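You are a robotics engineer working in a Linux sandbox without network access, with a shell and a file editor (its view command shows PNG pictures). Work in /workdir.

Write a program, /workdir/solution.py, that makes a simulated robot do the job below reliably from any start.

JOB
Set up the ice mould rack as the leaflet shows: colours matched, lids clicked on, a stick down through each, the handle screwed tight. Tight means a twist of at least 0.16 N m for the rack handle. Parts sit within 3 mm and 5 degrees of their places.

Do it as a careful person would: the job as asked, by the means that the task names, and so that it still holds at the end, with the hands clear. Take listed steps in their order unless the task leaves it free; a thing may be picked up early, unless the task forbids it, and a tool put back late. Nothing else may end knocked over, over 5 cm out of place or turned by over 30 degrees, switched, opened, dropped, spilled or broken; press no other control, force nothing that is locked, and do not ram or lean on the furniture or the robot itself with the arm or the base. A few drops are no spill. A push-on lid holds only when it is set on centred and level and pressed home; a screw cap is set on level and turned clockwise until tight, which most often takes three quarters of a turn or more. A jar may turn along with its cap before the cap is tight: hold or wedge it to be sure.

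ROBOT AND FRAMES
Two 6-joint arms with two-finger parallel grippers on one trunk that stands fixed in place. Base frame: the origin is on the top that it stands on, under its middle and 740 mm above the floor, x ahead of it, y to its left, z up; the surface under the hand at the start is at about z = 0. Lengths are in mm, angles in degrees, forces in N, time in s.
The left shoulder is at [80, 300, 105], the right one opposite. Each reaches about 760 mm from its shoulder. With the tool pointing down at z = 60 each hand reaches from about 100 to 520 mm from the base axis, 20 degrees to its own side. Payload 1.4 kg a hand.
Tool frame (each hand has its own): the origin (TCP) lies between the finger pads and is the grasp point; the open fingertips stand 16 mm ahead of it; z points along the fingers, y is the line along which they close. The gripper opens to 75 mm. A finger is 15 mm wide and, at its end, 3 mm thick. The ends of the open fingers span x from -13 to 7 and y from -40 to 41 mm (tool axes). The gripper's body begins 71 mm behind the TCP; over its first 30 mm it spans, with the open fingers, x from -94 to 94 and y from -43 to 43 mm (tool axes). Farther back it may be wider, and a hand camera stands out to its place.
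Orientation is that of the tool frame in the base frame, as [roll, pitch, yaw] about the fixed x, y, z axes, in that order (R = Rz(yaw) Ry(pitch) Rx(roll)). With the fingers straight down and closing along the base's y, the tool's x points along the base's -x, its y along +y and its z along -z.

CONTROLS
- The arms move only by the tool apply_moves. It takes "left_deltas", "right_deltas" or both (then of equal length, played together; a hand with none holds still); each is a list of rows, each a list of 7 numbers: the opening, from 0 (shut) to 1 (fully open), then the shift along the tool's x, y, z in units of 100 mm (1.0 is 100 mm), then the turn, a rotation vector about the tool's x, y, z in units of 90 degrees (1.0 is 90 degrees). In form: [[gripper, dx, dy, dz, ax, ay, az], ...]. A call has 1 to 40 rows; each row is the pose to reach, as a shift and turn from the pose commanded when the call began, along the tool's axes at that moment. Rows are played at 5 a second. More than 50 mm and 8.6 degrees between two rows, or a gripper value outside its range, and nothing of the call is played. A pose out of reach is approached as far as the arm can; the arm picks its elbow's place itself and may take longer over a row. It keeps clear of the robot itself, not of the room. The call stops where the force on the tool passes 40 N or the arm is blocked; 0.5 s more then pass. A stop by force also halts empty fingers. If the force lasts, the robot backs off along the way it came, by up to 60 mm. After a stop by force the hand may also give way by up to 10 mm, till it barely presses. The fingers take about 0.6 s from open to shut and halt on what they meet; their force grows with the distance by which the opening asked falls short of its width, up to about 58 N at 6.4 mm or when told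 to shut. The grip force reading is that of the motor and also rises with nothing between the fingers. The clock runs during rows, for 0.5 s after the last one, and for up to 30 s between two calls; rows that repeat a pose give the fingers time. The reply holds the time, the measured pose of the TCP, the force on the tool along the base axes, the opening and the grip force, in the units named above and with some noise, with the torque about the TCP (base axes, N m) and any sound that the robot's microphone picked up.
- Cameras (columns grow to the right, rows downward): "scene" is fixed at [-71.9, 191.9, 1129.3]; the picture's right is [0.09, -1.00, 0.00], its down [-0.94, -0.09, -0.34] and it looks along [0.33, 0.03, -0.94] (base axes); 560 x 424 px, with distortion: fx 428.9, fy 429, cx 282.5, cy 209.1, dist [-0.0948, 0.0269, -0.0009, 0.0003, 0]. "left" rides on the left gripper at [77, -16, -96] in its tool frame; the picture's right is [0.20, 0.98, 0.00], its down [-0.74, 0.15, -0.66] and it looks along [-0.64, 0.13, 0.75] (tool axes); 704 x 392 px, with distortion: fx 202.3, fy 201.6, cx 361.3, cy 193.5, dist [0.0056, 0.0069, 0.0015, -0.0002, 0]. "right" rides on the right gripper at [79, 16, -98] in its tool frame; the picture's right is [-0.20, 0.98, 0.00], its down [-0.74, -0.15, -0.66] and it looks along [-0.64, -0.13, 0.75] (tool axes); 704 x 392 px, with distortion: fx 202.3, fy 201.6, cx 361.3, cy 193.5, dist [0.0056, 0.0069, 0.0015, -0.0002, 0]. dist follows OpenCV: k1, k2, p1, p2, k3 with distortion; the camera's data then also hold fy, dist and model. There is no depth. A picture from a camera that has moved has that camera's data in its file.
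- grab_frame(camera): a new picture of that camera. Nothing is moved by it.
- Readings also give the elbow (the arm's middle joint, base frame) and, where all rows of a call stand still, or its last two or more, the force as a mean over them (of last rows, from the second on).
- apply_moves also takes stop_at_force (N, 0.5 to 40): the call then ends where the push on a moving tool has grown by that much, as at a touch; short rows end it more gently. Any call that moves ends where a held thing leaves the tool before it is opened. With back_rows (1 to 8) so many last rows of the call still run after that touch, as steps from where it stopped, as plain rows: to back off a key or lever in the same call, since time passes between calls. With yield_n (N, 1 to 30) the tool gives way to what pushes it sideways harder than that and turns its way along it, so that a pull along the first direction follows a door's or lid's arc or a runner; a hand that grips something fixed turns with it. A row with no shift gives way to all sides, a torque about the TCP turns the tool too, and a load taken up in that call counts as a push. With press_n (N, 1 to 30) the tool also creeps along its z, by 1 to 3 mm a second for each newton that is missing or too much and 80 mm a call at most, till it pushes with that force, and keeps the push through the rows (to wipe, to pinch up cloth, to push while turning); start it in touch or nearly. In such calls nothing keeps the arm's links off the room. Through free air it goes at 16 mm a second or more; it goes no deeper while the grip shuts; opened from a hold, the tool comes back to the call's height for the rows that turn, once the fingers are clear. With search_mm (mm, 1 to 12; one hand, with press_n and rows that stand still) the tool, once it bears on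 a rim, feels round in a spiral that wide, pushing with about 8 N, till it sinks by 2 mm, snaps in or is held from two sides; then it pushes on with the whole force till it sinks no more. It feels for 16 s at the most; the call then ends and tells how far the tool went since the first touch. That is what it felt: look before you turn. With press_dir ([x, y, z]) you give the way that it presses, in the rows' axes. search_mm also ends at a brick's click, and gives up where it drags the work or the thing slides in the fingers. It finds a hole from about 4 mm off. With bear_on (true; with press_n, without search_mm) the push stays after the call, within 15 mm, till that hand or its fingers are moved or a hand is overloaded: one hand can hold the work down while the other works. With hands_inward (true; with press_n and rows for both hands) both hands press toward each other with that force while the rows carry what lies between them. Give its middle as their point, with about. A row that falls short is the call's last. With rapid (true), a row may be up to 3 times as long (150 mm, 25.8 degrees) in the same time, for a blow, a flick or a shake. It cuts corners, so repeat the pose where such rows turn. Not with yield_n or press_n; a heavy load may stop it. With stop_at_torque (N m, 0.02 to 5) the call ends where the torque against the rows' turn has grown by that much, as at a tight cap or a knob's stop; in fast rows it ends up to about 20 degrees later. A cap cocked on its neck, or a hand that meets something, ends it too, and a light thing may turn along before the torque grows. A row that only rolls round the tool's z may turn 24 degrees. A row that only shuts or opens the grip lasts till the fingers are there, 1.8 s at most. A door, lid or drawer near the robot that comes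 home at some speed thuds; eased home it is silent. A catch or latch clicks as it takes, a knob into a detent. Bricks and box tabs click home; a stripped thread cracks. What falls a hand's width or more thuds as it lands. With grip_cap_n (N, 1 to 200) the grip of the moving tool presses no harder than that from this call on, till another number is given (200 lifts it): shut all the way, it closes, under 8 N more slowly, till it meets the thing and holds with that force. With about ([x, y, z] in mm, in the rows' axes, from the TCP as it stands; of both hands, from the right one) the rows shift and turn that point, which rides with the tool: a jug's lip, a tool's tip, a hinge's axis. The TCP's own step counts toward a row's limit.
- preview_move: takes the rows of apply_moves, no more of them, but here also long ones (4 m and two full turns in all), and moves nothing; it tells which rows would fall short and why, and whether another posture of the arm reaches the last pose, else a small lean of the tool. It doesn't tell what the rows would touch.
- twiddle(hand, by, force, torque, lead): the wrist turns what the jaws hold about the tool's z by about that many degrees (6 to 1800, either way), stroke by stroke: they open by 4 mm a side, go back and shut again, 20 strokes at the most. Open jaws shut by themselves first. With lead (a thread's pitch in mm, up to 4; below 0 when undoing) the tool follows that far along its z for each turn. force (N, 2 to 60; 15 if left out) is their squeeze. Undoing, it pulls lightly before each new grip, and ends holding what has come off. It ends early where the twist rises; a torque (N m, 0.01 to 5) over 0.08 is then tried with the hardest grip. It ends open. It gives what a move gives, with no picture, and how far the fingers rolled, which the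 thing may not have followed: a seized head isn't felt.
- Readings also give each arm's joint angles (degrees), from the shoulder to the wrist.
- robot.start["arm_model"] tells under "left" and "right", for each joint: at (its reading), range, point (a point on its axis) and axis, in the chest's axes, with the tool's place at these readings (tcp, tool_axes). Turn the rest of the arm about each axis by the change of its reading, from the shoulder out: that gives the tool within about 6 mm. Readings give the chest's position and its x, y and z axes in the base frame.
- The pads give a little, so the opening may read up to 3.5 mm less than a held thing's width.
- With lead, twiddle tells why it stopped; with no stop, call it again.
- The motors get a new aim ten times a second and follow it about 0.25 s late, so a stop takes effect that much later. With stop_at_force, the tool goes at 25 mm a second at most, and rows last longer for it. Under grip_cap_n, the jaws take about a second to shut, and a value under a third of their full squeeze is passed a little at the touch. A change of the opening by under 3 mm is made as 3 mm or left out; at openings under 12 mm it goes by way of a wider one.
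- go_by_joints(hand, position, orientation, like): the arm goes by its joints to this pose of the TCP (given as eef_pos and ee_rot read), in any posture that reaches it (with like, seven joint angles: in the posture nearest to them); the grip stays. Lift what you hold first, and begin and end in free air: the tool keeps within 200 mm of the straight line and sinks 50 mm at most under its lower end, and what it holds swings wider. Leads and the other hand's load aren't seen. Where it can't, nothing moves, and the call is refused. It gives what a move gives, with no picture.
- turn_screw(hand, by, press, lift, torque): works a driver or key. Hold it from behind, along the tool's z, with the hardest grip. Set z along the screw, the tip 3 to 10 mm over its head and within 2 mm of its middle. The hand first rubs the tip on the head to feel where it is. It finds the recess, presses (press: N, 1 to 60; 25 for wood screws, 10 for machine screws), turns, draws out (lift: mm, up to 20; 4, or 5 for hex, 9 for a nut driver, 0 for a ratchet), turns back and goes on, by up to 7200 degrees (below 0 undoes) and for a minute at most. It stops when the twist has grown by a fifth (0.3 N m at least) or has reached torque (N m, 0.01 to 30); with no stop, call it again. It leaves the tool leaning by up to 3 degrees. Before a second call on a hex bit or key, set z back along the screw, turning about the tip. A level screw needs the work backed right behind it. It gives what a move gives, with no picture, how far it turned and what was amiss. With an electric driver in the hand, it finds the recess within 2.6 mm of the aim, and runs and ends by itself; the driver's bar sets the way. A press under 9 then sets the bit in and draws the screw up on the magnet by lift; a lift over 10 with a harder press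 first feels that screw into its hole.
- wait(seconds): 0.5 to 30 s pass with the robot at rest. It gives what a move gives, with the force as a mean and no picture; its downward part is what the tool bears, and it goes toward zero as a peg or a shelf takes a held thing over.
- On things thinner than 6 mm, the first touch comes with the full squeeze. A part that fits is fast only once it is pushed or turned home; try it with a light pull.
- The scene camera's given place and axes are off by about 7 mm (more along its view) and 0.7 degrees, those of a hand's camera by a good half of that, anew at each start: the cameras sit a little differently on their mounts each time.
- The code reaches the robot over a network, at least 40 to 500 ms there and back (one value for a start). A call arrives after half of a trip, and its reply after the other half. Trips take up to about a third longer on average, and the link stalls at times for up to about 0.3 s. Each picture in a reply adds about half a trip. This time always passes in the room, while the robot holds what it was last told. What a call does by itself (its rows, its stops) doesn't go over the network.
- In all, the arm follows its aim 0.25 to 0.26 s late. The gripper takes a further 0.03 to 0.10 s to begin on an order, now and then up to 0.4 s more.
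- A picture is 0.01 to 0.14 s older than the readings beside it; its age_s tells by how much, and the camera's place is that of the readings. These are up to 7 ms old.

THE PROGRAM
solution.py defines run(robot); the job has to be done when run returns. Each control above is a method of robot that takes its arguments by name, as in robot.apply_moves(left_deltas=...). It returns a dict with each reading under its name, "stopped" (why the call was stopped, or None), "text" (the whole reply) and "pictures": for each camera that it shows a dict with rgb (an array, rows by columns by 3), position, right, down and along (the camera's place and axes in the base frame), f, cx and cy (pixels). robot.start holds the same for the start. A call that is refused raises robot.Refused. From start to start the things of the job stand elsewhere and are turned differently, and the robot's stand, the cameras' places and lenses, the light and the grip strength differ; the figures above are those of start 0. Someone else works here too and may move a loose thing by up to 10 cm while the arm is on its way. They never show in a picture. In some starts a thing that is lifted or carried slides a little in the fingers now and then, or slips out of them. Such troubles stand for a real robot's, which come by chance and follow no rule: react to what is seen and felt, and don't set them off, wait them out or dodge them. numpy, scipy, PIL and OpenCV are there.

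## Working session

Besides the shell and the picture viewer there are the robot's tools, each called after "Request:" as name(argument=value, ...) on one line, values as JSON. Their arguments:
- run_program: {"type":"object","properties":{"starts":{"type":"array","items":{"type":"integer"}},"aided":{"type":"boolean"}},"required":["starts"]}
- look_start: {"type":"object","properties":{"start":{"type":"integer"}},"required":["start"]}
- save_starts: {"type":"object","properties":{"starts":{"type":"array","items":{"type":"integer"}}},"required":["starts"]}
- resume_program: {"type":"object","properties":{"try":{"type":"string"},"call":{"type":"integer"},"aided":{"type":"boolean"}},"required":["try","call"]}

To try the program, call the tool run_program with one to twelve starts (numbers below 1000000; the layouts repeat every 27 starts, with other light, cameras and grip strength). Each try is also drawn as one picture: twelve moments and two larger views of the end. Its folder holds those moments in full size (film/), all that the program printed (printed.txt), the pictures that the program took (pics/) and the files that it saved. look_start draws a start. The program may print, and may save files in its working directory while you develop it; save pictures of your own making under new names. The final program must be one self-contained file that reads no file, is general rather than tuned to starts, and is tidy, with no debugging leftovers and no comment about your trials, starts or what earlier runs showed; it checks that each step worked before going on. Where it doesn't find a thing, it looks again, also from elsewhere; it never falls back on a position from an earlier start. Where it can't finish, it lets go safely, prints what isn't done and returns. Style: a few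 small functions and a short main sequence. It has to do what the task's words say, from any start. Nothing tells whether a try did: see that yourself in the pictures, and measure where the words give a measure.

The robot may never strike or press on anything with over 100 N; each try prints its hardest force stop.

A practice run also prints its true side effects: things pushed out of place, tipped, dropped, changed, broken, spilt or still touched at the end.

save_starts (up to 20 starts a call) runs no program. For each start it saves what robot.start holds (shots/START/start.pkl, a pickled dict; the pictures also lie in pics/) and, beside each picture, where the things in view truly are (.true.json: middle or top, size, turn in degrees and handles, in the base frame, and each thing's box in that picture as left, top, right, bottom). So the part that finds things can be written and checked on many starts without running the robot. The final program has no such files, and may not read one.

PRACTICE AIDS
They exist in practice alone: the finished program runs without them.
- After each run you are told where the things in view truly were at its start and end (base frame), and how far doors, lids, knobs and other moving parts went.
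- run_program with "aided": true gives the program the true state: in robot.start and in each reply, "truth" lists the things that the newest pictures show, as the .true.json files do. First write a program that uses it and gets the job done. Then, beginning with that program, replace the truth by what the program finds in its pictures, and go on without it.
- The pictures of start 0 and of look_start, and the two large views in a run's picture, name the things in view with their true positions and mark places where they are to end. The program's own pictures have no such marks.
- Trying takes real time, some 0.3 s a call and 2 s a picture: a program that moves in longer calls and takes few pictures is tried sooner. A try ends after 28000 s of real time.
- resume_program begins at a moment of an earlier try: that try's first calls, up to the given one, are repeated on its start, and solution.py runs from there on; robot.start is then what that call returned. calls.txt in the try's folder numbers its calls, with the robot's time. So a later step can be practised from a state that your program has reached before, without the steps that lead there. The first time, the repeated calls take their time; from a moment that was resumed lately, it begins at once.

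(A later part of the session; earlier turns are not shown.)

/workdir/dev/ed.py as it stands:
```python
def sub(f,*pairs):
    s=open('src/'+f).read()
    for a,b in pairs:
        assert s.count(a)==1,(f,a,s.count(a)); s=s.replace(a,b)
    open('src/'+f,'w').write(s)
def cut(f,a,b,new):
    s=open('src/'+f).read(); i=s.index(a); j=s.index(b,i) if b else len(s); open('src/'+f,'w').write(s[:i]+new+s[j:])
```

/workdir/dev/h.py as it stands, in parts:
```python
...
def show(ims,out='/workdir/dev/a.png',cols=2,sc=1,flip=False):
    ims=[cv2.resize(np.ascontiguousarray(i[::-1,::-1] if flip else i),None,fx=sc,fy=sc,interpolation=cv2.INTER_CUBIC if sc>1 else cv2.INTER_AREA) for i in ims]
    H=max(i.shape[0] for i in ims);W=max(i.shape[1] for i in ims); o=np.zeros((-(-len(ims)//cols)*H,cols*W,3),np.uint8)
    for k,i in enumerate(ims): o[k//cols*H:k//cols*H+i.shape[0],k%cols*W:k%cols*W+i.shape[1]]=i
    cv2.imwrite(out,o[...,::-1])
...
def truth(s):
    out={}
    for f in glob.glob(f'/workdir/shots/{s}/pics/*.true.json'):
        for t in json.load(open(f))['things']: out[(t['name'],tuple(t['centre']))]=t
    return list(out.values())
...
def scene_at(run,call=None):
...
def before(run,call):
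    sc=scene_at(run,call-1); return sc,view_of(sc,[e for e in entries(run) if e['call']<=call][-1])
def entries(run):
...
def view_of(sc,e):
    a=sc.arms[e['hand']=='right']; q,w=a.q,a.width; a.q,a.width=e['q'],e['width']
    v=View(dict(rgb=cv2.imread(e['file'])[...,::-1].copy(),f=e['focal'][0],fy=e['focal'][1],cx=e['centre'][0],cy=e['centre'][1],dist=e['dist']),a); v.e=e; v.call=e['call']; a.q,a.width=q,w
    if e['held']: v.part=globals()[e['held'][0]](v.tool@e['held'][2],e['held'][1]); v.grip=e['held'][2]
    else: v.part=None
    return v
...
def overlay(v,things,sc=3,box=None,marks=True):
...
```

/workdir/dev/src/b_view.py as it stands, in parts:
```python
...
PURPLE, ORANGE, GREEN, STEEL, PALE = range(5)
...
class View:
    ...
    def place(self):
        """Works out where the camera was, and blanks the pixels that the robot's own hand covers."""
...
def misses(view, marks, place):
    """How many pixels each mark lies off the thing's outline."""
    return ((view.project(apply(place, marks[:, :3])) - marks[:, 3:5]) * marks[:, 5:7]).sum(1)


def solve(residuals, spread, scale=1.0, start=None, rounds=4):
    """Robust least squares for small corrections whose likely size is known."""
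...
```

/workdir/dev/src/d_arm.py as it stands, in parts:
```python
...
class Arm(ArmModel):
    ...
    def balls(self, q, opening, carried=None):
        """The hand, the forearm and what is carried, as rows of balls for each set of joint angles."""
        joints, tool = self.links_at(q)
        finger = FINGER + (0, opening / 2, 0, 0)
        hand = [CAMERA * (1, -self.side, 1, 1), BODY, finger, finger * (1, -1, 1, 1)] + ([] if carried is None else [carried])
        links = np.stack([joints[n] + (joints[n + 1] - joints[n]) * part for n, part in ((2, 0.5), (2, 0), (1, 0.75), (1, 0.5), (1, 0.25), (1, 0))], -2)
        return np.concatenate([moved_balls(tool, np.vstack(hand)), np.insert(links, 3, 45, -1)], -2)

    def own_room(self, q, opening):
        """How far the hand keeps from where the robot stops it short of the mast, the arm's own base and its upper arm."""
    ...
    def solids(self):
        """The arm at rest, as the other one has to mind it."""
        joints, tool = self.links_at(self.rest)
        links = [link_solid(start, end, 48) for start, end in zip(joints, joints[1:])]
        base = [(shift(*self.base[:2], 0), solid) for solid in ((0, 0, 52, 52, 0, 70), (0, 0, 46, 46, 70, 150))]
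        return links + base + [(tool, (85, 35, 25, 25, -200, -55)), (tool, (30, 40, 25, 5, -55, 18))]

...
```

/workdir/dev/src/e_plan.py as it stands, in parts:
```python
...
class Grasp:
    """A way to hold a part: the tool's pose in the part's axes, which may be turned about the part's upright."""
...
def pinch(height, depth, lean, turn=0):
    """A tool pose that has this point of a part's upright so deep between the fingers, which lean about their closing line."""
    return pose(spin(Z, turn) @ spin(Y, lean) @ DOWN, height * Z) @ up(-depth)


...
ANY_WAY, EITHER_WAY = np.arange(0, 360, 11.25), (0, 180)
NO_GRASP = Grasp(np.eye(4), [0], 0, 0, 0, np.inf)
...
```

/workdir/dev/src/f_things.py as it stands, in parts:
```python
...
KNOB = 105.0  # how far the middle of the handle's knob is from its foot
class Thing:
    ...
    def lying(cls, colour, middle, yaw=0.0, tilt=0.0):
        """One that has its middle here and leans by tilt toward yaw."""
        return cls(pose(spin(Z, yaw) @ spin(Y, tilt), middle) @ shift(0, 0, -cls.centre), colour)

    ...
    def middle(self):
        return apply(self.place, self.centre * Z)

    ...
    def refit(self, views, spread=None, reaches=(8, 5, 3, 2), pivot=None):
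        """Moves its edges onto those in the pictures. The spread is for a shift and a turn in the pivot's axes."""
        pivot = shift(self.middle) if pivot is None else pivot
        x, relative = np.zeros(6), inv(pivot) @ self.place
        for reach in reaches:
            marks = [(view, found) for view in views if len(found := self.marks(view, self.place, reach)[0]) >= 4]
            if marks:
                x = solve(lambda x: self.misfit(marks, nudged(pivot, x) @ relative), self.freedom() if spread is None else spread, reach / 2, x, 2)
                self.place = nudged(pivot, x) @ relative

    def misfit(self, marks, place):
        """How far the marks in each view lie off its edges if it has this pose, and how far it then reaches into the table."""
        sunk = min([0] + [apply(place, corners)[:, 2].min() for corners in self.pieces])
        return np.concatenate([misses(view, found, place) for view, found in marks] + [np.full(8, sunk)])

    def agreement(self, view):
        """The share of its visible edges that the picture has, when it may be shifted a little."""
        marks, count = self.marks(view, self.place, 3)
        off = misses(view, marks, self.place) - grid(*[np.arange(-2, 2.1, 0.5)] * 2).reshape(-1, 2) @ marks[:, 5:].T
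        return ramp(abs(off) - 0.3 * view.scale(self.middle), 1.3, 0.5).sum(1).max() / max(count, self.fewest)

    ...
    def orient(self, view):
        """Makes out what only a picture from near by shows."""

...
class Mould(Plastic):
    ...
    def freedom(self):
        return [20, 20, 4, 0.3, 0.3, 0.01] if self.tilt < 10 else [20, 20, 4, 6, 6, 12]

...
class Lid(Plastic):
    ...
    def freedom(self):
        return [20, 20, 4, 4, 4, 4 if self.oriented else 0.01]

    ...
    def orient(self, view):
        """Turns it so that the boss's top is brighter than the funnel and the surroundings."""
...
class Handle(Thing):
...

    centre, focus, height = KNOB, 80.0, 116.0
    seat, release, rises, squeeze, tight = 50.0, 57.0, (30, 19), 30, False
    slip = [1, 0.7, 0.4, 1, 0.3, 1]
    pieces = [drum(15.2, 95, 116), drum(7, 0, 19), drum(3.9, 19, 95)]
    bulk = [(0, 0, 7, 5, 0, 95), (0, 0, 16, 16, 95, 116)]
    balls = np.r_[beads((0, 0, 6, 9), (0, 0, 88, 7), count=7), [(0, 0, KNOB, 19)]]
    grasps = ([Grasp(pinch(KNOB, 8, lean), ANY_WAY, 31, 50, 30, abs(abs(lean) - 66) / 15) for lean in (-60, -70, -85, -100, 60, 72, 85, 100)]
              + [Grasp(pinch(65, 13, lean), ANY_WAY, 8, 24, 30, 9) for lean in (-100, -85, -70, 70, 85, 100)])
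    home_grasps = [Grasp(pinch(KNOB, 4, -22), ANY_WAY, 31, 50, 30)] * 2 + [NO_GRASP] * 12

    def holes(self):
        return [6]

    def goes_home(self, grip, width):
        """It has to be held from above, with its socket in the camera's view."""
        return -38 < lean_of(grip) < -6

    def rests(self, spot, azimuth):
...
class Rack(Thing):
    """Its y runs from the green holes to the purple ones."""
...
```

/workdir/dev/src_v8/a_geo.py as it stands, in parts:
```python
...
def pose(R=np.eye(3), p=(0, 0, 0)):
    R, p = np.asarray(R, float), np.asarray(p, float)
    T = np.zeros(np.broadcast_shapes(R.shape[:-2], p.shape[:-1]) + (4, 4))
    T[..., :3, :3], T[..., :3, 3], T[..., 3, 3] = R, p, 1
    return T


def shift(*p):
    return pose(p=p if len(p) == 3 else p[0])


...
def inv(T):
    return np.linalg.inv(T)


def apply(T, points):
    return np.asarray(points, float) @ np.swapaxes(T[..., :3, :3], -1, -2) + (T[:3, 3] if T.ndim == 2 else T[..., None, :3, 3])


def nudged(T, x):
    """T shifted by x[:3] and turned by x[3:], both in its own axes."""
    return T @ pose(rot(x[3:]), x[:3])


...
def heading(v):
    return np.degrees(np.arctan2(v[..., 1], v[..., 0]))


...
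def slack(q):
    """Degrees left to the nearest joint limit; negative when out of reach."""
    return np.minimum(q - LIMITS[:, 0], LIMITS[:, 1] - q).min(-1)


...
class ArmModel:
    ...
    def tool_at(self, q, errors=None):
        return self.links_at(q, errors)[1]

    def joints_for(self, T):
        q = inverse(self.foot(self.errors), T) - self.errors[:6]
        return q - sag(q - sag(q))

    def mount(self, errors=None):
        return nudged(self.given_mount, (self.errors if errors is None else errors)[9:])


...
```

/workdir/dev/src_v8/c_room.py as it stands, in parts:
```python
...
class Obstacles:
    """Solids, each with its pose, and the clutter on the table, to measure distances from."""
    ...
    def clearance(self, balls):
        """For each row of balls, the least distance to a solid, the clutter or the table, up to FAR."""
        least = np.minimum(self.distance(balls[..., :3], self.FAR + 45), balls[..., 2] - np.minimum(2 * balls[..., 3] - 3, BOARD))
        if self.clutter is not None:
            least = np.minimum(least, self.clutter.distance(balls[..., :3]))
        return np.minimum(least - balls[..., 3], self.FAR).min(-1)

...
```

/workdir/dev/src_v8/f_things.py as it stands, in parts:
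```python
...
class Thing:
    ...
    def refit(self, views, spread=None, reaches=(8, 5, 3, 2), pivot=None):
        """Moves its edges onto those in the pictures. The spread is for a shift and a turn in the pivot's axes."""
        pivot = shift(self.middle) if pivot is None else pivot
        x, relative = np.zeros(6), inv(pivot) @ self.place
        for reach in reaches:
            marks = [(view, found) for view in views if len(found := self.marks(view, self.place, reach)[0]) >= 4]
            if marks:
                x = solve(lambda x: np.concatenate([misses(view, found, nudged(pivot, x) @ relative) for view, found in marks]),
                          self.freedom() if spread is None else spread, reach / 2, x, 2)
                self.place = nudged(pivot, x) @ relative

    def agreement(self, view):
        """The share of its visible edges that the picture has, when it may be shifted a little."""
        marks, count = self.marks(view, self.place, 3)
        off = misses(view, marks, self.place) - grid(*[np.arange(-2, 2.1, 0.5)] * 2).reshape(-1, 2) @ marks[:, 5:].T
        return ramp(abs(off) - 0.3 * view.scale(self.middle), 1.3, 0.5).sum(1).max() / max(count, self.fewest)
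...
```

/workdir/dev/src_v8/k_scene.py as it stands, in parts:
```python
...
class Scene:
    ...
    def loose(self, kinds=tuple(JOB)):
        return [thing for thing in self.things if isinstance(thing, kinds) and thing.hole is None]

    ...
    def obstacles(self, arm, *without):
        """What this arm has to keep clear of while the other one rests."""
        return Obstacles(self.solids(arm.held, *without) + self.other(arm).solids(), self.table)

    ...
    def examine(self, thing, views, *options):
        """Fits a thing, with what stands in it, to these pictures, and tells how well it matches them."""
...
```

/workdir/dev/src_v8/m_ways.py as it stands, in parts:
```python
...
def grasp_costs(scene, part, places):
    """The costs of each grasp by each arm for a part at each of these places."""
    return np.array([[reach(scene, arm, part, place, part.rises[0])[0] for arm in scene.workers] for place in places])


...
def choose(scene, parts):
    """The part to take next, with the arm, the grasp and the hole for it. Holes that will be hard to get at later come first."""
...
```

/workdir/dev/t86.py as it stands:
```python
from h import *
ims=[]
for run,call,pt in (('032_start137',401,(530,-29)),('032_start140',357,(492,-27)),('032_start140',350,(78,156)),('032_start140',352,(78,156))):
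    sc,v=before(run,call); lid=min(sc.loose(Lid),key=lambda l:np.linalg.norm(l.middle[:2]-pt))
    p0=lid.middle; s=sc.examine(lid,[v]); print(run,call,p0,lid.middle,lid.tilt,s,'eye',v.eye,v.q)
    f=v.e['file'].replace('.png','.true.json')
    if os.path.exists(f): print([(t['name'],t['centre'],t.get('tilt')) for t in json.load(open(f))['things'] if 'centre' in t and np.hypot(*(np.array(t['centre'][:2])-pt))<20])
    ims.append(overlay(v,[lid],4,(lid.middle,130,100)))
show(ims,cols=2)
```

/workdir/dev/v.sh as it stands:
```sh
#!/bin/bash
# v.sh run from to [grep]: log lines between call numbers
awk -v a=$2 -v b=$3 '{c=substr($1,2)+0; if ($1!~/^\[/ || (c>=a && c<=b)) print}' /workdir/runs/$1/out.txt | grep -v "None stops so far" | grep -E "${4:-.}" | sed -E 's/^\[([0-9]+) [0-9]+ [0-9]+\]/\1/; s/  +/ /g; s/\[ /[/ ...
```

```bash
cd /workdir/dev; cp -r src src_v9; cat > /tmp/e.py <<'EOF'
from ed import *
sub('f_things.py',
("""                x = solve(lambda x: self.misfit(marks, nudged(pivot, x) @ relative), self.freedom() if spread is None else spread, reach / 2, x, 2)
                self.place = nudged(pivot, x) @ relative
""","""                x = solve(lambda x: np.concatenate([misses(view, found, nudged(pivot, x) @ relative) for view, found in marks]),
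                          self.freedom() if spread is None else spread, reach / 2, x, 2)
                self.place = nudged(pivot, x) @ relative
        sunk = min([0] + [apply(self.place, corners)[:, 2].min() + 2 for corners in self.pieces])
        if sunk < 0 and views:
            ray = self.middle - views[0].eye
            self.place = shift(-sunk * ray / min(ray[2], -30)) @ self.place
"""),
("""              + [Grasp(pinch(65, 13, lean), ANY_WAY, 8, 24, 30, 9) for lean in (-100, -85, -70, 70, 85, 100)])
    home_grasps = [Grasp(pinch(KNOB, 4, -22), ANY_WAY, 31, 50, 30)] * 2 + [NO_GRASP] * 12
""","""              + [Grasp(pinch(height, 13, side * lean), ANY_WAY, 8, 24, 30, 9 + abs(lean - 85) / 30 + (65 - height) / 20)
                 for height in (65, 40) for lean in (70, 85, 100, 115, 130) for side in (-1, 1)])
    home_grasps = [Grasp(pinch(KNOB, 4, -22), ANY_WAY, 31, 50, 30)] * 2 + [NO_GRASP] * (len(grasps) - 2)
"""))
cut('f_things.py','    def misfit(self','    def agreement(self','')
EOF
PYTHONPATH=. python3 /tmp/e.py; cat ed.py; python3 t86.py; cat > t92.py <<'EOF'
from h import *
sc=scene_at('032_start133'); h=sc.loose(Handle)[0]; print(h.middle,h.tilt,heading(h.place[:3,2]),h.checked)
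for a in sc.workers: a.held=None
h.failures=[]
t=time.time(); print(grasp_costs(sc,h,[h.place])[0]); w=choose(sc,[h]); print(w and (w[1].hand,h.grasps.index(w[2]),w[3]),time.time()-t)
sc=scene_at('032_start137'); l=sc.loose(Lid); print([x.middle for x in l]); sc,v=before('032_start137',401); lid=min(sc.loose(Lid),key=lambda l:np.linalg.norm(l.middle[:2]-(530,-29))); sc.examine(lid,[v]); lid.orient(v); lid.failures=[]
print(lid.middle, grasp_costs(sc,lid,[lid.place])[0]); w=choose(sc,[lid]); print(w and (w[1].hand,lid.grasps.index(w[2]),w[3]))
EOF
python3 t92.py
```

```text
def sub(f,*pairs):
    s=open('src/'+f).read()
    for a,b in pairs:
        assert s.count(a)==1,(f,a,s.count(a)); s=s.replace(a,b)
    open('src/'+f,'w').write(s)
def cut(f,a,b,new):
    s=open('src/'+f).read(); i=s.index(a); j=s.index(b,i) if b else len(s); open('src/'+f,'w').write(s[:i]+new+s[j:])
032_start137 401 [533.03 -30.23   7.42] [528.94 -26.83   9.72] 3.653746608394679 0.9314905751404894 eye [500.19  25.65 203.71] [22.51 53.97 32.59 83.23  3.3  99.01]
032_start140 357 [495.43 -30.94   8.24] [492.08 -26.86   8.87] 1.8369153274285972 0.9212557169930385 eye [465.82  25.17 201.67] [24.34 43.19 53.33 75.25  0.77 99.44]
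032_start140 350 [ 78.08 157.8   10.82] [ 78.38 156.14   9.89] 2.092215421173106 0.6419701140416468 eye [ 21.37 145.88 196.75] [-62.03 -26.63 131.15  73.94  -2.19 -61.79]
032_start140 352 [ 78.75 156.29   7.92] [ 78.26 155.81  12.33] 1.0678095057166885 0.8326314833791638 eye [ -6.33 162.   141.12] [-77.01 -24.83 139.96  62.45   4.49 -60.52]
[587.05 516.39  15.26] 86.1931245824827 11.836393838941406 False
[[ inf  inf  inf  inf  inf  inf  inf  inf  inf  inf  inf  inf  inf  inf 6.7   inf 8.6   inf  inf  inf  inf  inf  inf  inf 8.22  inf  inf  inf]
 [ inf  inf  inf  inf  inf  inf  inf  inf  inf  inf  inf  inf  inf  inf  inf  inf  inf  inf  inf  inf  inf  inf  inf  inf  inf  inf  inf  inf]]
('left', 14, None) 2.493218183517456
[array([530.25, -30.38,   6.01]), array([450.75, 730.77,   9.92]), array([315.8 , 720.97,   7.71])]
[529.23 -27.4    8.63] [[ inf  inf  inf  inf  inf  inf  inf  inf  inf  inf  inf  inf  inf  inf  inf  inf  inf  inf  inf  inf  inf]
 [ inf  inf  inf 3.42  inf  inf  inf  inf  inf  inf  inf  inf  inf  inf  inf  inf 6.74  inf  inf  inf  inf]]
('right', 3, None)
```

```bash
cd /workdir/dev; python3 -c "
from h import *
for t in truth(14): print(t['name'][-22:],t['centre'],t.get('yaw'),t.get('tilt'))
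"; ls ../runs/034_start14 ../shots/14/pics; W=130 ./v.sh 030_start122 0 900 "choose|no way|TROUBLE|PLACED" | head -40
```

```text
ice mould rack [287.0, 103.0, 31.0] -88.0 0
purple ice mould [323.0, 365.0, 43.0] -90.0 0
lolly stick [395.0, -75.0, 65.0] -90.0 0
purple ice mould [539.0, 407.0, 35.0] -55.0 0
lolly stick [395.0, -111.0, 65.0] -90.0 0
orange ice mould [90.0, 481.0, 35.0] -29.0 0
lolly stick [395.0, -147.0, 65.0] -90.0 0
lolly stick [395.0, -183.0, 65.0] -90.0 0
green ice mould [381.0, 172.0, 21.0] 17.0 85
lolly stick [395.0, -219.0, 65.0] -90.0 0
green ice mould [148.0, 296.0, 21.0] 92.0 85
lolly stick [395.0, -255.0, 65.0] -90.0 0
purple mould lid [475.0, -241.0, 13.0] 82.0 0
purple mould lid [323.0, -165.0, 21.0] -90.0 0
orange mould lid [318.0, -251.0, 21.0] -48.0 0
orange mould lid [526.0, -160.0, 13.0] 180.0 0
../runs/034_start14:
pics

../shots/14/pics:
000_left.json
000_left.png
000_left.true.json
000_right.json
000_right.png
000_right.true.json
000_scene.json
000_scene.png
000_scene.true.json
78 choose purple mould [323.4 362.9 45. ] 0.33 left 5 0
81 choose purple mould [323.3 363.3 45.3] 0.54 left 5 0
103 PLACED purple mould 0 [1.6 -1.1 0.2 -0.5 1. 0. ] 1.00 mould [331, 179, 41] y-135 t0
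103 choose orange mould [90.2 482. 42.1] 0.91 left 5 2
105 choose orange mould [90.6 482.3 41.6] 1.05 left 5 2
127 PLACED orange mould 2 [-0.3 0.6 -0.4 -1. -0.6 0. ] 1.00 mould [334, 105, 41] y-153 t0
127 choose purple mould [540.9 399.1 32.9] 0.56 left 4 1
129 TROUBLE the arm did not get there
129 choose purple mould [540.9 399.1 32.9] 0.56 left 4 1
139 choose purple mould [537. 405.6 39.6] 0.94 left 4 1
141 choose purple mould [541.9 404.9 34.2] 1.05 left 4 1
143 TROUBLE the purple mould is not where it was
143 choose purple mould [539.4 406.1 33.2] 0.98 left 4 1
145 choose purple mould [542.6 404.9 34.1] 1.26 left 4 1
147 TROUBLE the arm did not get there
147 choose purple mould [542.6 404.9 34.1] 1.26 left 4 1
149 choose purple mould [541.4 407.7 36.2] 1.11 left 4 1
179 PLACED purple mould 1 [0.1 0.5 1.4 -0.8 -0.1 0. ] 1.00 mould [239, 178, 41] y-143 t0
179 TROUBLE there is no place to look from
183 choose orange mould [150.1 440.2 25.4] 81.91 left 8 3
200 TROUBLE the orange mould did not go in
207 TROUBLE stopped in row 7 (left hand): the held thing left the tool; the commanded pose is now the measured one
222 PLACED orange mould 3 [2.8 1.3 -1.3 -0.4 0.2 -0. ] 0.40 mould [253, 108, 64] y-103 t56
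232 TROUBLE the handle seemed to be gone
232 no way green mould [148.9 301.3 23.8] green mould [383.2 170.5 19.7]
279 TROUBLE there is no place to look from
291 no way green mould [382.9 166.4 19.9] green mould [149.1 302.5 23.7]
338 TROUBLE there is no place to look from
350 no way green mould [382.8 166.1 20.4] green mould [148.5 302.7 23.9]
394 TROUBLE there is no place to look from
399 no way green mould [148.4 301.3 22.9] green mould [383.1 166.8 23. ]
```

View /workdir/shots/14/pics/000_scene.png

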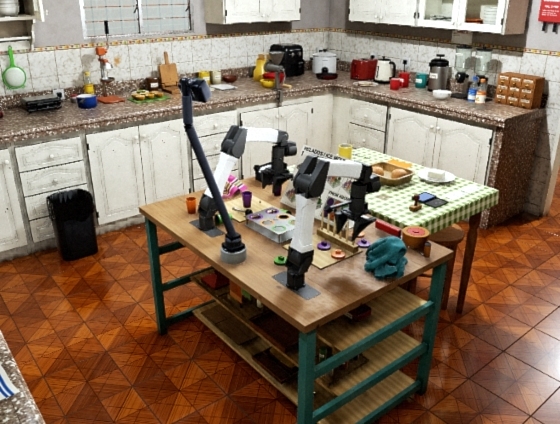

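```bash
cd /workdir/dev; cat > t93.py <<'EOF'
from h import *
for call in (78,232):
    sc=scene_at('030_start122',call)
    for a in sc.workers: a.held=None
    print('leaflet',sc.fixed[-1][0][:3,3],'rack',sc.rack.place[:3,3],'holder',sc.holder.place[:3,3])
    for m in [m for m in sc.loose(Mould) if m.colour==GREEN]:
        m.failures=[]
        print(m.middle,heading(m.place[:3,2]),m.tilt, 'near:',[(str(t),t.middle.round()) for t in sc.things if t is not m and np.linalg.norm(t.middle-m.middle)<130])
        a=sc.workers[0]; obs=sc.obstacles(a,m); moves=np.outer((0,.5,1),25*Z)
        res=[]
        for h in (8,15,25,35,50,62):
          for d in (4,10,14):
            for lean in list(range(-170,171,10)):
                g=Grasp(pinch(h,d,lean),ANY_WAY,45,66,10); tools=m.place@g.tools
                q=a.joints_for(pose(p=moves)[:,None]@tools); sp=slack(q).min(0); ok=sp>-3
                if not ok.any(): continue
                for op in (56,):
                    room=obs.clearance(a.balls(q[:,ok],op)).min(0); own=a.own_room(q[:,ok],op).min(0)
                    val=np.minimum(np.minimum(room,own-5),sp[ok]); k=val.argmax()
                    res.append((val[k],h,d,lean,np.array(ANY_WAY)[ok][k],sp[ok][k],room[k],own[k],*q[0,ok][k]))
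        res.sort(reverse=True)
        for r in res[:6]: print('  ',np.round(r,0))
EOF
python3 t93.py
```

```text
leaflet [505.28 106.35  -1.8 ] rack [287.48 101.35   0.  ] holder [ 393. -170.    8.]
[149.01 299.89  22.56] 178.5513567694996 82.18416470624514 near: [('handle', array([269., 273.,  24.]))]
   [  6.  62.  10. 110. 158.  13.   7.  11. -21.  -1. 142.  68.  12. -28.]
   [  5.  62.  14. 110. 158.  12.   5.  11. -21.  -1. 141.  69.  12. -28.]
   [  5.  50.  14. 110. 158.  12.   5.  18. -20.   2. 139.  69.  13. -27.]
   [  4.  50.  10. 110. 158.  13.   4.  16. -20.   2. 140.  68.  13. -27.]
   [  4.  35.  14.  90. 158.  16.   5.   9. -29. -16. 144.  65.  18. -30.]
   [  3.  25.  14.  90. 158.  17.   3.   8. -27. -14. 143.  64.  18. -29.]Traceback (most recent call last):
  File "/workdir/dev/t93.py", line 8, in <module>
    print(m.middle,heading(m.place[:3,2]),m.tilt, 'near:',[(str(t),t.middle.round()) for t in sc.things if t is not m and np.linalg.norm(t.middle-m.middle)<130])
                                                            ~~~^^^
  File "/workdir/dev/src/f_things.py", line 27, in __str__
    return COLOURS[self.colour] + type(self).__name__.lower()
           ~~~~~~~^^^^^^^^^^^^^
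TypeError: tuple indices must be integers or slices, not NoneType
```

```bash
cd /workdir/dev; sed -i 's/(str(t),/(type(t).__name__,/' t93.py; python3 t93.py
```

```text
leaflet [505.28 106.35  -1.8 ] rack [287.48 101.35   0.  ] holder [ 393. -170.    8.]
[149.01 299.89  22.56] 178.5513567694996 82.18416470624514 near: [('Handle', array([269., 273.,  24.]))]
   [  6.  62.  10. 110. 158.  13.   7.  11. -21.  -1. 142.  68.  12. -28.]
   [  5.  62.  14. 110. 158.  12.   5.  11. -21.  -1. 141.  69.  12. -28.]
   [  5.  50.  14. 110. 158.  12.   5.  18. -20.   2. 139.  69.  13. -27.]
   [  4.  50.  10. 110. 158.  13.   4.  16. -20.   2. 140.  68.  13. -27.]
   [  4.  35.  14.  90. 158.  16.   5.   9. -29. -16. 144.  65.  18. -30.]
   [  3.  25.  14.  90. 158.  17.   3.   8. -27. -14. 143.  64.  18. -29.]
[382.71 165.06  23.27] 112.57167736752413 88.08516844207914 near: [('Rack', array([287., 101.,  48.]))]
   [ -2.  62.  14.  70. 214.   6.  -2. 162.  -8.  36.  83.  77. -33.  57.]
   [  -2.   62.   14.  -80.   34.    3.   -2.  183.   -1.   32.   93.   80.  -21. -114.]
   [ -2.  50.  14.  70. 214.   6.  -2. 163. -10.  37.  81.  77. -34.  55.]
   [ -2.  35.  14.  40. 225.  22.  -2. 162.   1.  33.  99.  61. -60.  53.]
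   [  -2.   50.   14.  -80.   34.    3.   -2.  188.   -3.   33.   92.   80.  -22. -115.]
   [ -3.  62.  14.  90. 202.   3.  -3. 153. -19.  37.  78.  80. -14.  49.]
leaflet [505.28 106.35  -1.8 ] rack [285.64 102.58   0.03] holder [ 393. -170.    8.]
[148.86 301.3   23.79] 177.71556067004906 83.92604760484906 near: [('Handle', array([271., 273.,  27.]))]
   [  5.  50.  10. 110. 158.  13.   5.  15. -21.  -0. 141.  68.  14. -28.]
   [  4.  62.  10. 110. 158.  12.   6.   9. -22.  -3. 143.  68.  13. -29.]
   [  4.  62.  14. 110. 158.  12.   4.  10. -23.  -3. 142.  69.  13. -29.]
   [  3.   8.  14. 110. 169.  16.   3.  17. -10.   5. 132.  66.   9. -14.]
   [  3.  35.  14.  90. 158.  15.   7.   8. -30. -18. 144.  66.  19. -31.]
   [  3.  50.  14. 110. 158.  12.   3.  17. -21.  -0. 140.  69.  14. -28.]
[383.24 170.5   19.69] 110.01692586202152 90.56476122749892 near: [('Rack', array([286., 103.,  48.])), ('Mould', array([332., 103.,  43.])), ('Mould', array([330., 179.,  43.]))]
   [ -3.  62.  14.  70. 214.   5.  -3. 170.  -7.  37.  84.  78. -34.  62.]
   [  -3.   62.   14.  -90.   34.   -2.   -3.  181.   -4.   37.   85.   85.  -14. -112.]
   [ -3.  50.  14.  70. 214.   6.  -3. 170.  -9.  38.  82.  78. -34.  60.]
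   [ -3.   8.  14.  70. 202.  19.  -3. 185. -16.  31.  87.  64. -30.  49.]
   [ -3.   8.  14.  40. 214.  30.  -3. 183.  -4.  27. 105.  47. -58.  50.]
   [ -3.  62.  14.  60. 214.  11.  -3. 173.  -3.  33.  91.  72. -41.  63.]
```

```bash
cd /workdir/dev; cat > t94.py <<'EOF'
from h import *
run='030_start122'; sc=scene_at(run,78); E=entries(run); ims=[]
for pt in ((381,172,21),(148,296,21)):
    pt=np.array(pt,float); c=[]
    for e in E:
        if e['call']>300: break
        a=sc.arms[e['hand']=='right']; cam=a.tool_at(e['q'])@a.mount(); p=apply(inv(cam),pt)
        if p[2]>0 and abs(p[0]/p[2])<1.1 and -.8<p[1]/p[2]<.3: c.append((np.linalg.norm(p),e['call'],e))
    c.sort(key=lambda x:x[:2])
    for d,_,e in c[:9:3]:
        v=view_of(sc,e); m=min(sc.loose(Mould),key=lambda m:np.linalg.norm(m.middle-pt)); print(e['call'],d,v.eye)
        ims.append(overlay(v,[m],2,(pt,220,170),marks=False))
show(ims,cols=3)
EOF
python3 t94.py
```

```text
279 194.53024222868765 [284.62 184.9  189.48]
117 241.95666892871714 [263.32 146.76 230.9 ]
78 268.68898473010705 [265.14 144.67 261.88]
185 208.36426478368546 [ -4.28 429.19  70.87]
30 288.08762094194674 [147.47 111.56 242.31]
205 314.4273768294418 [231.55 113.92 263.35]
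```

View /workdir/dev/a.png

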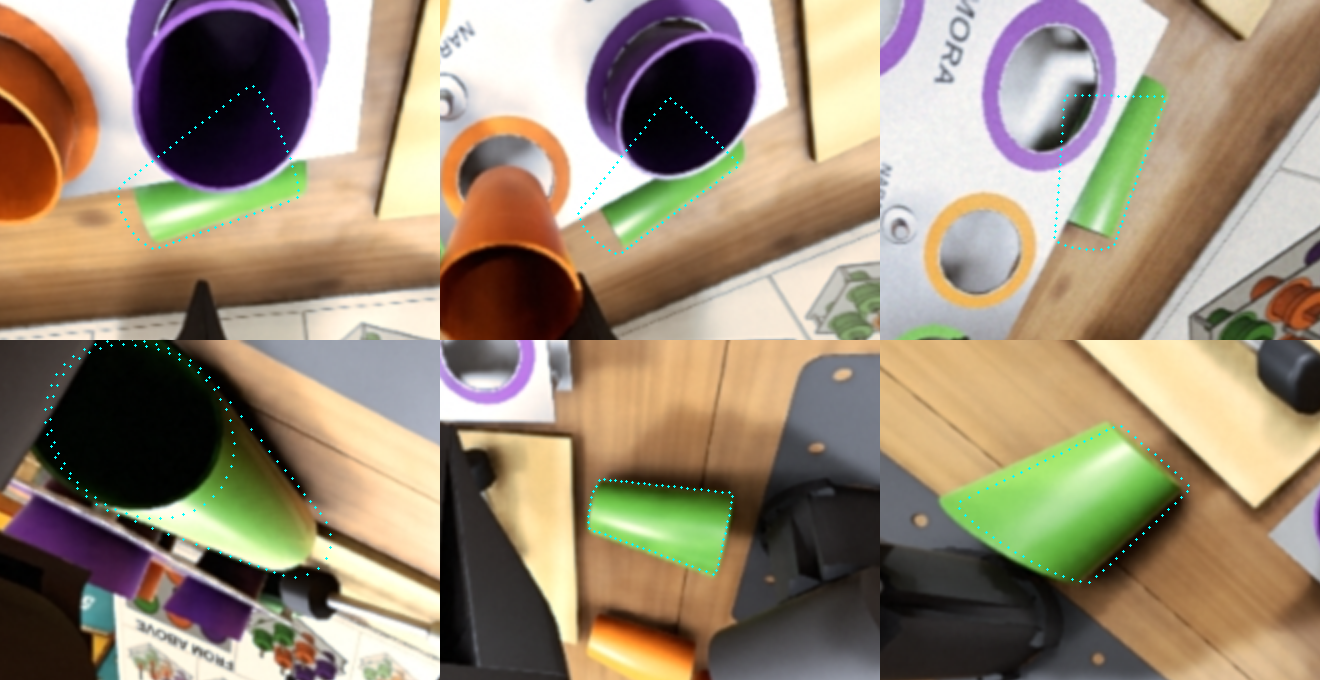

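```bash
cd /workdir/dev; cat > t93.py <<'EOF'
from h import *
for call,plate in ((78,0),(232,0),(78,1),(232,1)):
    sc=scene_at('030_start122',call)
    if plate: Rack.bulk=[(83,118,0,0,43,48),(83,118,0,0,0,5),(66,118,0,0,0,48),(0,0,8,5,48,62)]
    for a in sc.workers: a.held=None
    for m,(p,hd) in zip([m for m in sc.loose(Mould) if m.colour==GREEN],(((148,296,21),182),((381,172,21),107))):
        m.failures=[]; m.place=Mould.lying(GREEN,np.array(p,float),hd,84.5).place
        if plate and hd>180: continue
        a=sc.workers[0]; obs=sc.obstacles(a,m); moves=np.outer((0,.5,1),25*Z)
        res=[]
        for h in (8,15,25,35,50,62):
          for d in (4,10,14):
            for lean in list(range(-170,171,10)):
                g=Grasp(pinch(h,d,lean),ANY_WAY,45,66,10); tools=m.place@g.tools
                q=a.joints_for(pose(p=moves)[:,None]@tools); sp=slack(q).min(0); ok=sp>-3
                if not ok.any(): continue
                op=35+13*h/70+12
                room=obs.clearance(a.balls(q[:,ok],op)).min(0); own=a.own_room(q[:,ok],op).min(0)
                val=np.minimum(np.minimum(room,own-5),sp[ok]); k=val.argmax()
                res.append((val[k],h,d,lean,np.array(ANY_WAY)[ok][k],sp[ok][k],room[k],own[k],*q[0,ok][k]))
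        res.sort(reverse=True); print(call,plate,p)
        for r in res[:5]: print('  ',np.round(r,0))
EOF
python3 t93.py
```

```text
78 0 (148, 296, 21)
   [  7.  35.  14.  90. 158.  16.   8.  12. -28. -18. 144.  65.  17. -34.]
   [  7.  25.  14.  90. 158.  17.   7.  14. -27. -16. 143.  64.  18. -32.]
   [  6.  15.  14.  90. 158.  19.   6.  13. -25. -14. 142.  62.  18. -30.]
   [  6.   8.  14.  90. 158.  20.   6.  14. -24. -12. 141.  61.  18. -29.]
   [  6.  50.  14. 110. 158.  13.   6.  18. -19.  -0. 140.  68.  11. -29.]
78 0 (381, 172, 21)
   [ -2.  62.  14.  70. 214.   3.  -2. 165. -10.  37.  81.  80. -28.  59.]
   [  -2.   62.   14.  -80.   34.    1.   -2.  182.   -3.   33.   90.   82.  -15. -112.]
   [  -2.   62.   14.  -60.   45.    3.   -2.  174.    6.   36.   96.   80.  -33. -106.]
   [ -3.  62.  14.  80. 202.   9.  -3. 167. -17.  32.  85.  74. -16.  54.]
   [ -3.  62.  14.  60. 214.   9.  -3. 170.  -6.  33.  88.  74. -35.  61.]
232 0 (148, 296, 21)
   [  7.  35.  14.  90. 158.  16.   8.  12. -28. -18. 144.  65.  17. -34.]
   [  7.  25.  14.  90. 158.  17.   7.  14. -27. -16. 143.  64.  18. -32.]
   [  6.  15.  14.  90. 158.  19.   6.  13. -25. -14. 142.  62.  18. -30.]
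   [  6.   8.  14.  90. 158.  20.   6.  14. -24. -12. 141.  61.  18. -29.]
   [  5.   8.  14. 100. 158.  17.   5.  25. -19.  -2. 136.  64.  16. -27.]
232 0 (381, 172, 21)
   [ -2.   8.  14.  50. 214.  22.  -2. 183.  -9.  31.  92.  61. -44.  52.]
   [  -2.   62.   14.  -60.   45.    3.   -2.  174.    6.   36.   96.   80.  -33. -106.]
   [ -2.  62.  14.  50. 225.   4.  -2. 161.  -0.  39.  86.  80. -46.  65.]
   [ -3.   8.  14.  80. 202.   7.  -3. 166. -23.  39.  74.  75. -17.  47.]
   [ -3.  62.  14.  40. 225.  10.  -3. 160.   3.  35.  94.  73. -53.  65.]
78 1 (381, 172, 21)
   [ -2.  62.  14.  70. 214.   3.  -2. 165. -10.  37.  81.  80. -28.  59.]
   [  -2.   62.   14.  -80.   34.    1.   -2.  182.   -3.   33.   90.   82.  -15. -112.]
   [  -2.   62.   14.  -60.   45.    3.   -2.  174.    6.   36.   96.   80.  -33. -106.]
   [ -3.  62.  14.  80. 202.   9.  -3. 167. -17.  32.  85.  74. -16.  54.]
   [ -3.  62.  14.  60. 214.   9.  -3. 170.  -6.  33.  88.  74. -35.  61.]
232 1 (381, 172, 21)
   [ -2.   8.  14.  50. 214.  22.  -2. 183.  -9.  31.  92.  61. -44.  52.]
   [ -2.   8.  14.  80. 202.   7.  -2. 166. -23.  39.  74.  75. -17.  47.]
   [ -2.   8.  10.  50. 214.  23.  -2. 183. -10.  31.  93.  60. -45.  51.]
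   [  -2.   62.   14.  -60.   45.    3.   -2.  174.    6.   36.   96.   80.  -33. -106.]
   [ -2.  62.  14.  50. 225.   4.  -2. 161.  -0.  39.  86.  80. -46.  65.]
```

```bash
cd /workdir/dev; cat > t93.py <<'EOF'
from h import *
for call,own_fit in ((78,0),(232,0),(232,1)):
    sc=scene_at('030_start122',call)
    for a in sc.workers: a.held=None
    m=[m for m in sc.loose(Mould) if m.colour==GREEN][1]; m.failures=[]
    if not own_fit: m.place=Mould.lying(GREEN,np.array((381,172,21.)),107,84.5).place
    for a in sc.workers:
        obs=sc.obstacles(a,m); moves=np.array([(0,0,0),(0,0,12),(0,0,25)]); res=[]
        for h in (10,):
          for d in (14,18,22):
            for lean in list(range(-130,131,15)):
                g=Grasp(pinch(h,d,lean),ANY_WAY,45,66,10); tools=m.place@g.tools
                q=a.joints_for(pose(p=moves)[:,None]@tools); sp=slack(q).min(0); ok=sp>-3
                if not ok.any(): continue
                op=44
                room=obs.clearance(a.balls(q[:,ok],op)).min(0); own=a.own_room(q[:,ok],op).min(0)
                val=np.minimum(np.minimum(room,own-5),sp[ok]); k=val.argmax()
                each=[Obstacles([s]).clearance(a.balls(q[:,ok][:,k],op)).min() for s in (sc.rack.solids()[0],sc.fixed[-1])]
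                res.append((val[k],h,d,lean,np.array(ANY_WAY)[ok][k],sp[ok][k],room[k],*each,*q[0,ok][k]))
        res.sort(reverse=True); print(call,own_fit,a.hand)
        for d in (14,18,22):
            for r in [r for r in res if r[2]==d][:2]: print('  ',np.round(r,0))
EOF
python3 t93.py
```

```text
78 0 left
   [ -2.  10.  14.  50. 214.  22.  -2.  -2.   2.  -9.  31.  92.  61. -44.  52.]
   [ -3.  10.  14.  80. 202.   7.  -3.  -3.   7. -23.  39.  75.  75. -17.  48.]
   [ -2.  10.  18.  50. 214.  21.  -2.  -2.   5.  -9.  31.  92.  62. -44.  53.]
   [ -2.  10.  18.  80. 202.   6.  -2.  -2.  11. -22.  39.  74.  76. -17.  48.]
   [ -1.  10.  22.  50. 214.  20.  -1.  -1.   8.  -8.  31.  91.  63. -44.  53.]
   [ -2.  10.  22.  80. 202.   5.  -2.  -2.  15. -22.  39.  73.  77. -17.  48.]
78 0 right
   [  -3.   10.   14. -130.   11.   -3.   -3.   -3.    4.   44.   61.   38.   62.   44.  -54.]
   [ -5.  10.  14. 125. 191.   1.  -5.  -5.  -5.  39.  55.  60.  55.  41. 117.]
   [ -2.  10.  18. 125. 191.   1.  -2.  -2.  -2.  39.  55.  59.  55.  41. 117.]
   [  -5.   10.   18. -115.    0.   -2.   -5.   -5.   18.   50.   57.   40.   62.   25.  -54.]
   [ -2.  10.  22. 125. 191.   2.  -2.  -2.   1.  38.  55.  59.  56.  41. 116.]
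   [  -4.   10.   22. -100.  349.   -1.   -4.   -4.   19.   57.   56.   40.   62.    4.  -51.]
232 0 left
   [ -1.  10.  14.  50. 214.  22.  -1.  -1.   2.  -9.  31.  92.  61. -44.  52.]
   [ -2.  10.  14.  80. 202.   7.  -2.  -2.   7. -23.  39.  75.  75. -17.  48.]
   [ -0.  10.  18.  50. 214.  21.  -0.  -0.   5.  -9.  31.  92.  62. -44.  53.]
   [ -1.  10.  18.  80. 202.   6.  -1.  -1.  11. -22.  39.  74.  76. -17.  48.]
   [  1.  10.  22.  50. 214.  20.   1.   1.   8.  -8.  31.  91.  63. -44.  53.]
   [  0.  10.  22.  80. 202.   5.   0.   0.  15. -22.  39.  73.  77. -17.  48.]
232 0 right
   [  -3.   10.   14. -130.   11.   -3.   -3.   -3.    4.   44.   61.   38.   62.   44.  -54.]
   [ -5.  10.  14. 125. 191.   1.  -5.  -5.  -5.  39.  55.  60.  55.  41. 117.]
   [ -2.  10.  18. 125. 191.   1.  -2.  -2.  -2.  39.  55.  59.  55.  41. 117.]
   [  -5.   10.   18. -115.    0.   -2.   -5.   -5.   18.   50.   57.   40.   62.   25.  -54.]
   [ -0.  10.  22. 125. 191.   2.  -0.  -0.   1.  38.  55.  59.  56.  41. 116.]
   [ -4.  10.  22. 110. 180.  -0.  -4.  -4.  21.  43.  48.  62.  54.  22. 118.]
232 1 left
   [  1.  10.  14.  80. 202.  10.   1.   1.   8. -20.  37.  78.  73. -23.  49.]
   [  1.  10.  14.  65. 202.  24.   1.   1.   7. -14.  28.  92.  59. -34.  50.]
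   [  2.  10.  18.  80. 202.   9.   2.   3.  11. -19.  37.  77.  74. -23.  49.]
   [  2.  10.  18.  50. 214.  23.   2.   4.   5.  -6.  31.  94.  60. -51.  54.]
   [  4.  10.  22.  80. 202.   8.   4.   4.  15. -19.  37.  76.  74. -23.  49.]
   [  3.  10.  22.  65. 202.  22.   3.   3.  14. -14.  28.  91.  61. -34.  51.]
232 1 right
   [  1.  10.  14. 125. 191.   2.   1.   1.   7.  40.  64.  39.  73.  36. 113.]
   [ -2.  10.  14. 110. 180.   3.  -2.  -2.  15.  44.  57.  44.  68.  18. 115.]
   [  0.  10.  18. 125. 180.   4.   0.   0.  17.  40.  51.  63.  51.  32. 114.]
   [ -1.  10.  18. 110. 180.   3.  -1.  -1.  19.  44.  57.  43.  69.  18. 115.]
   [  1.  10.  22. 125. 180.   5.   1.   1.  20.  40.  50.  63.  52.  32. 113.]
   [ -1.  10.  22. 110. 180.   3.  -1.  -1.  23.  44.  57.  43.  70.  18. 115.]
```

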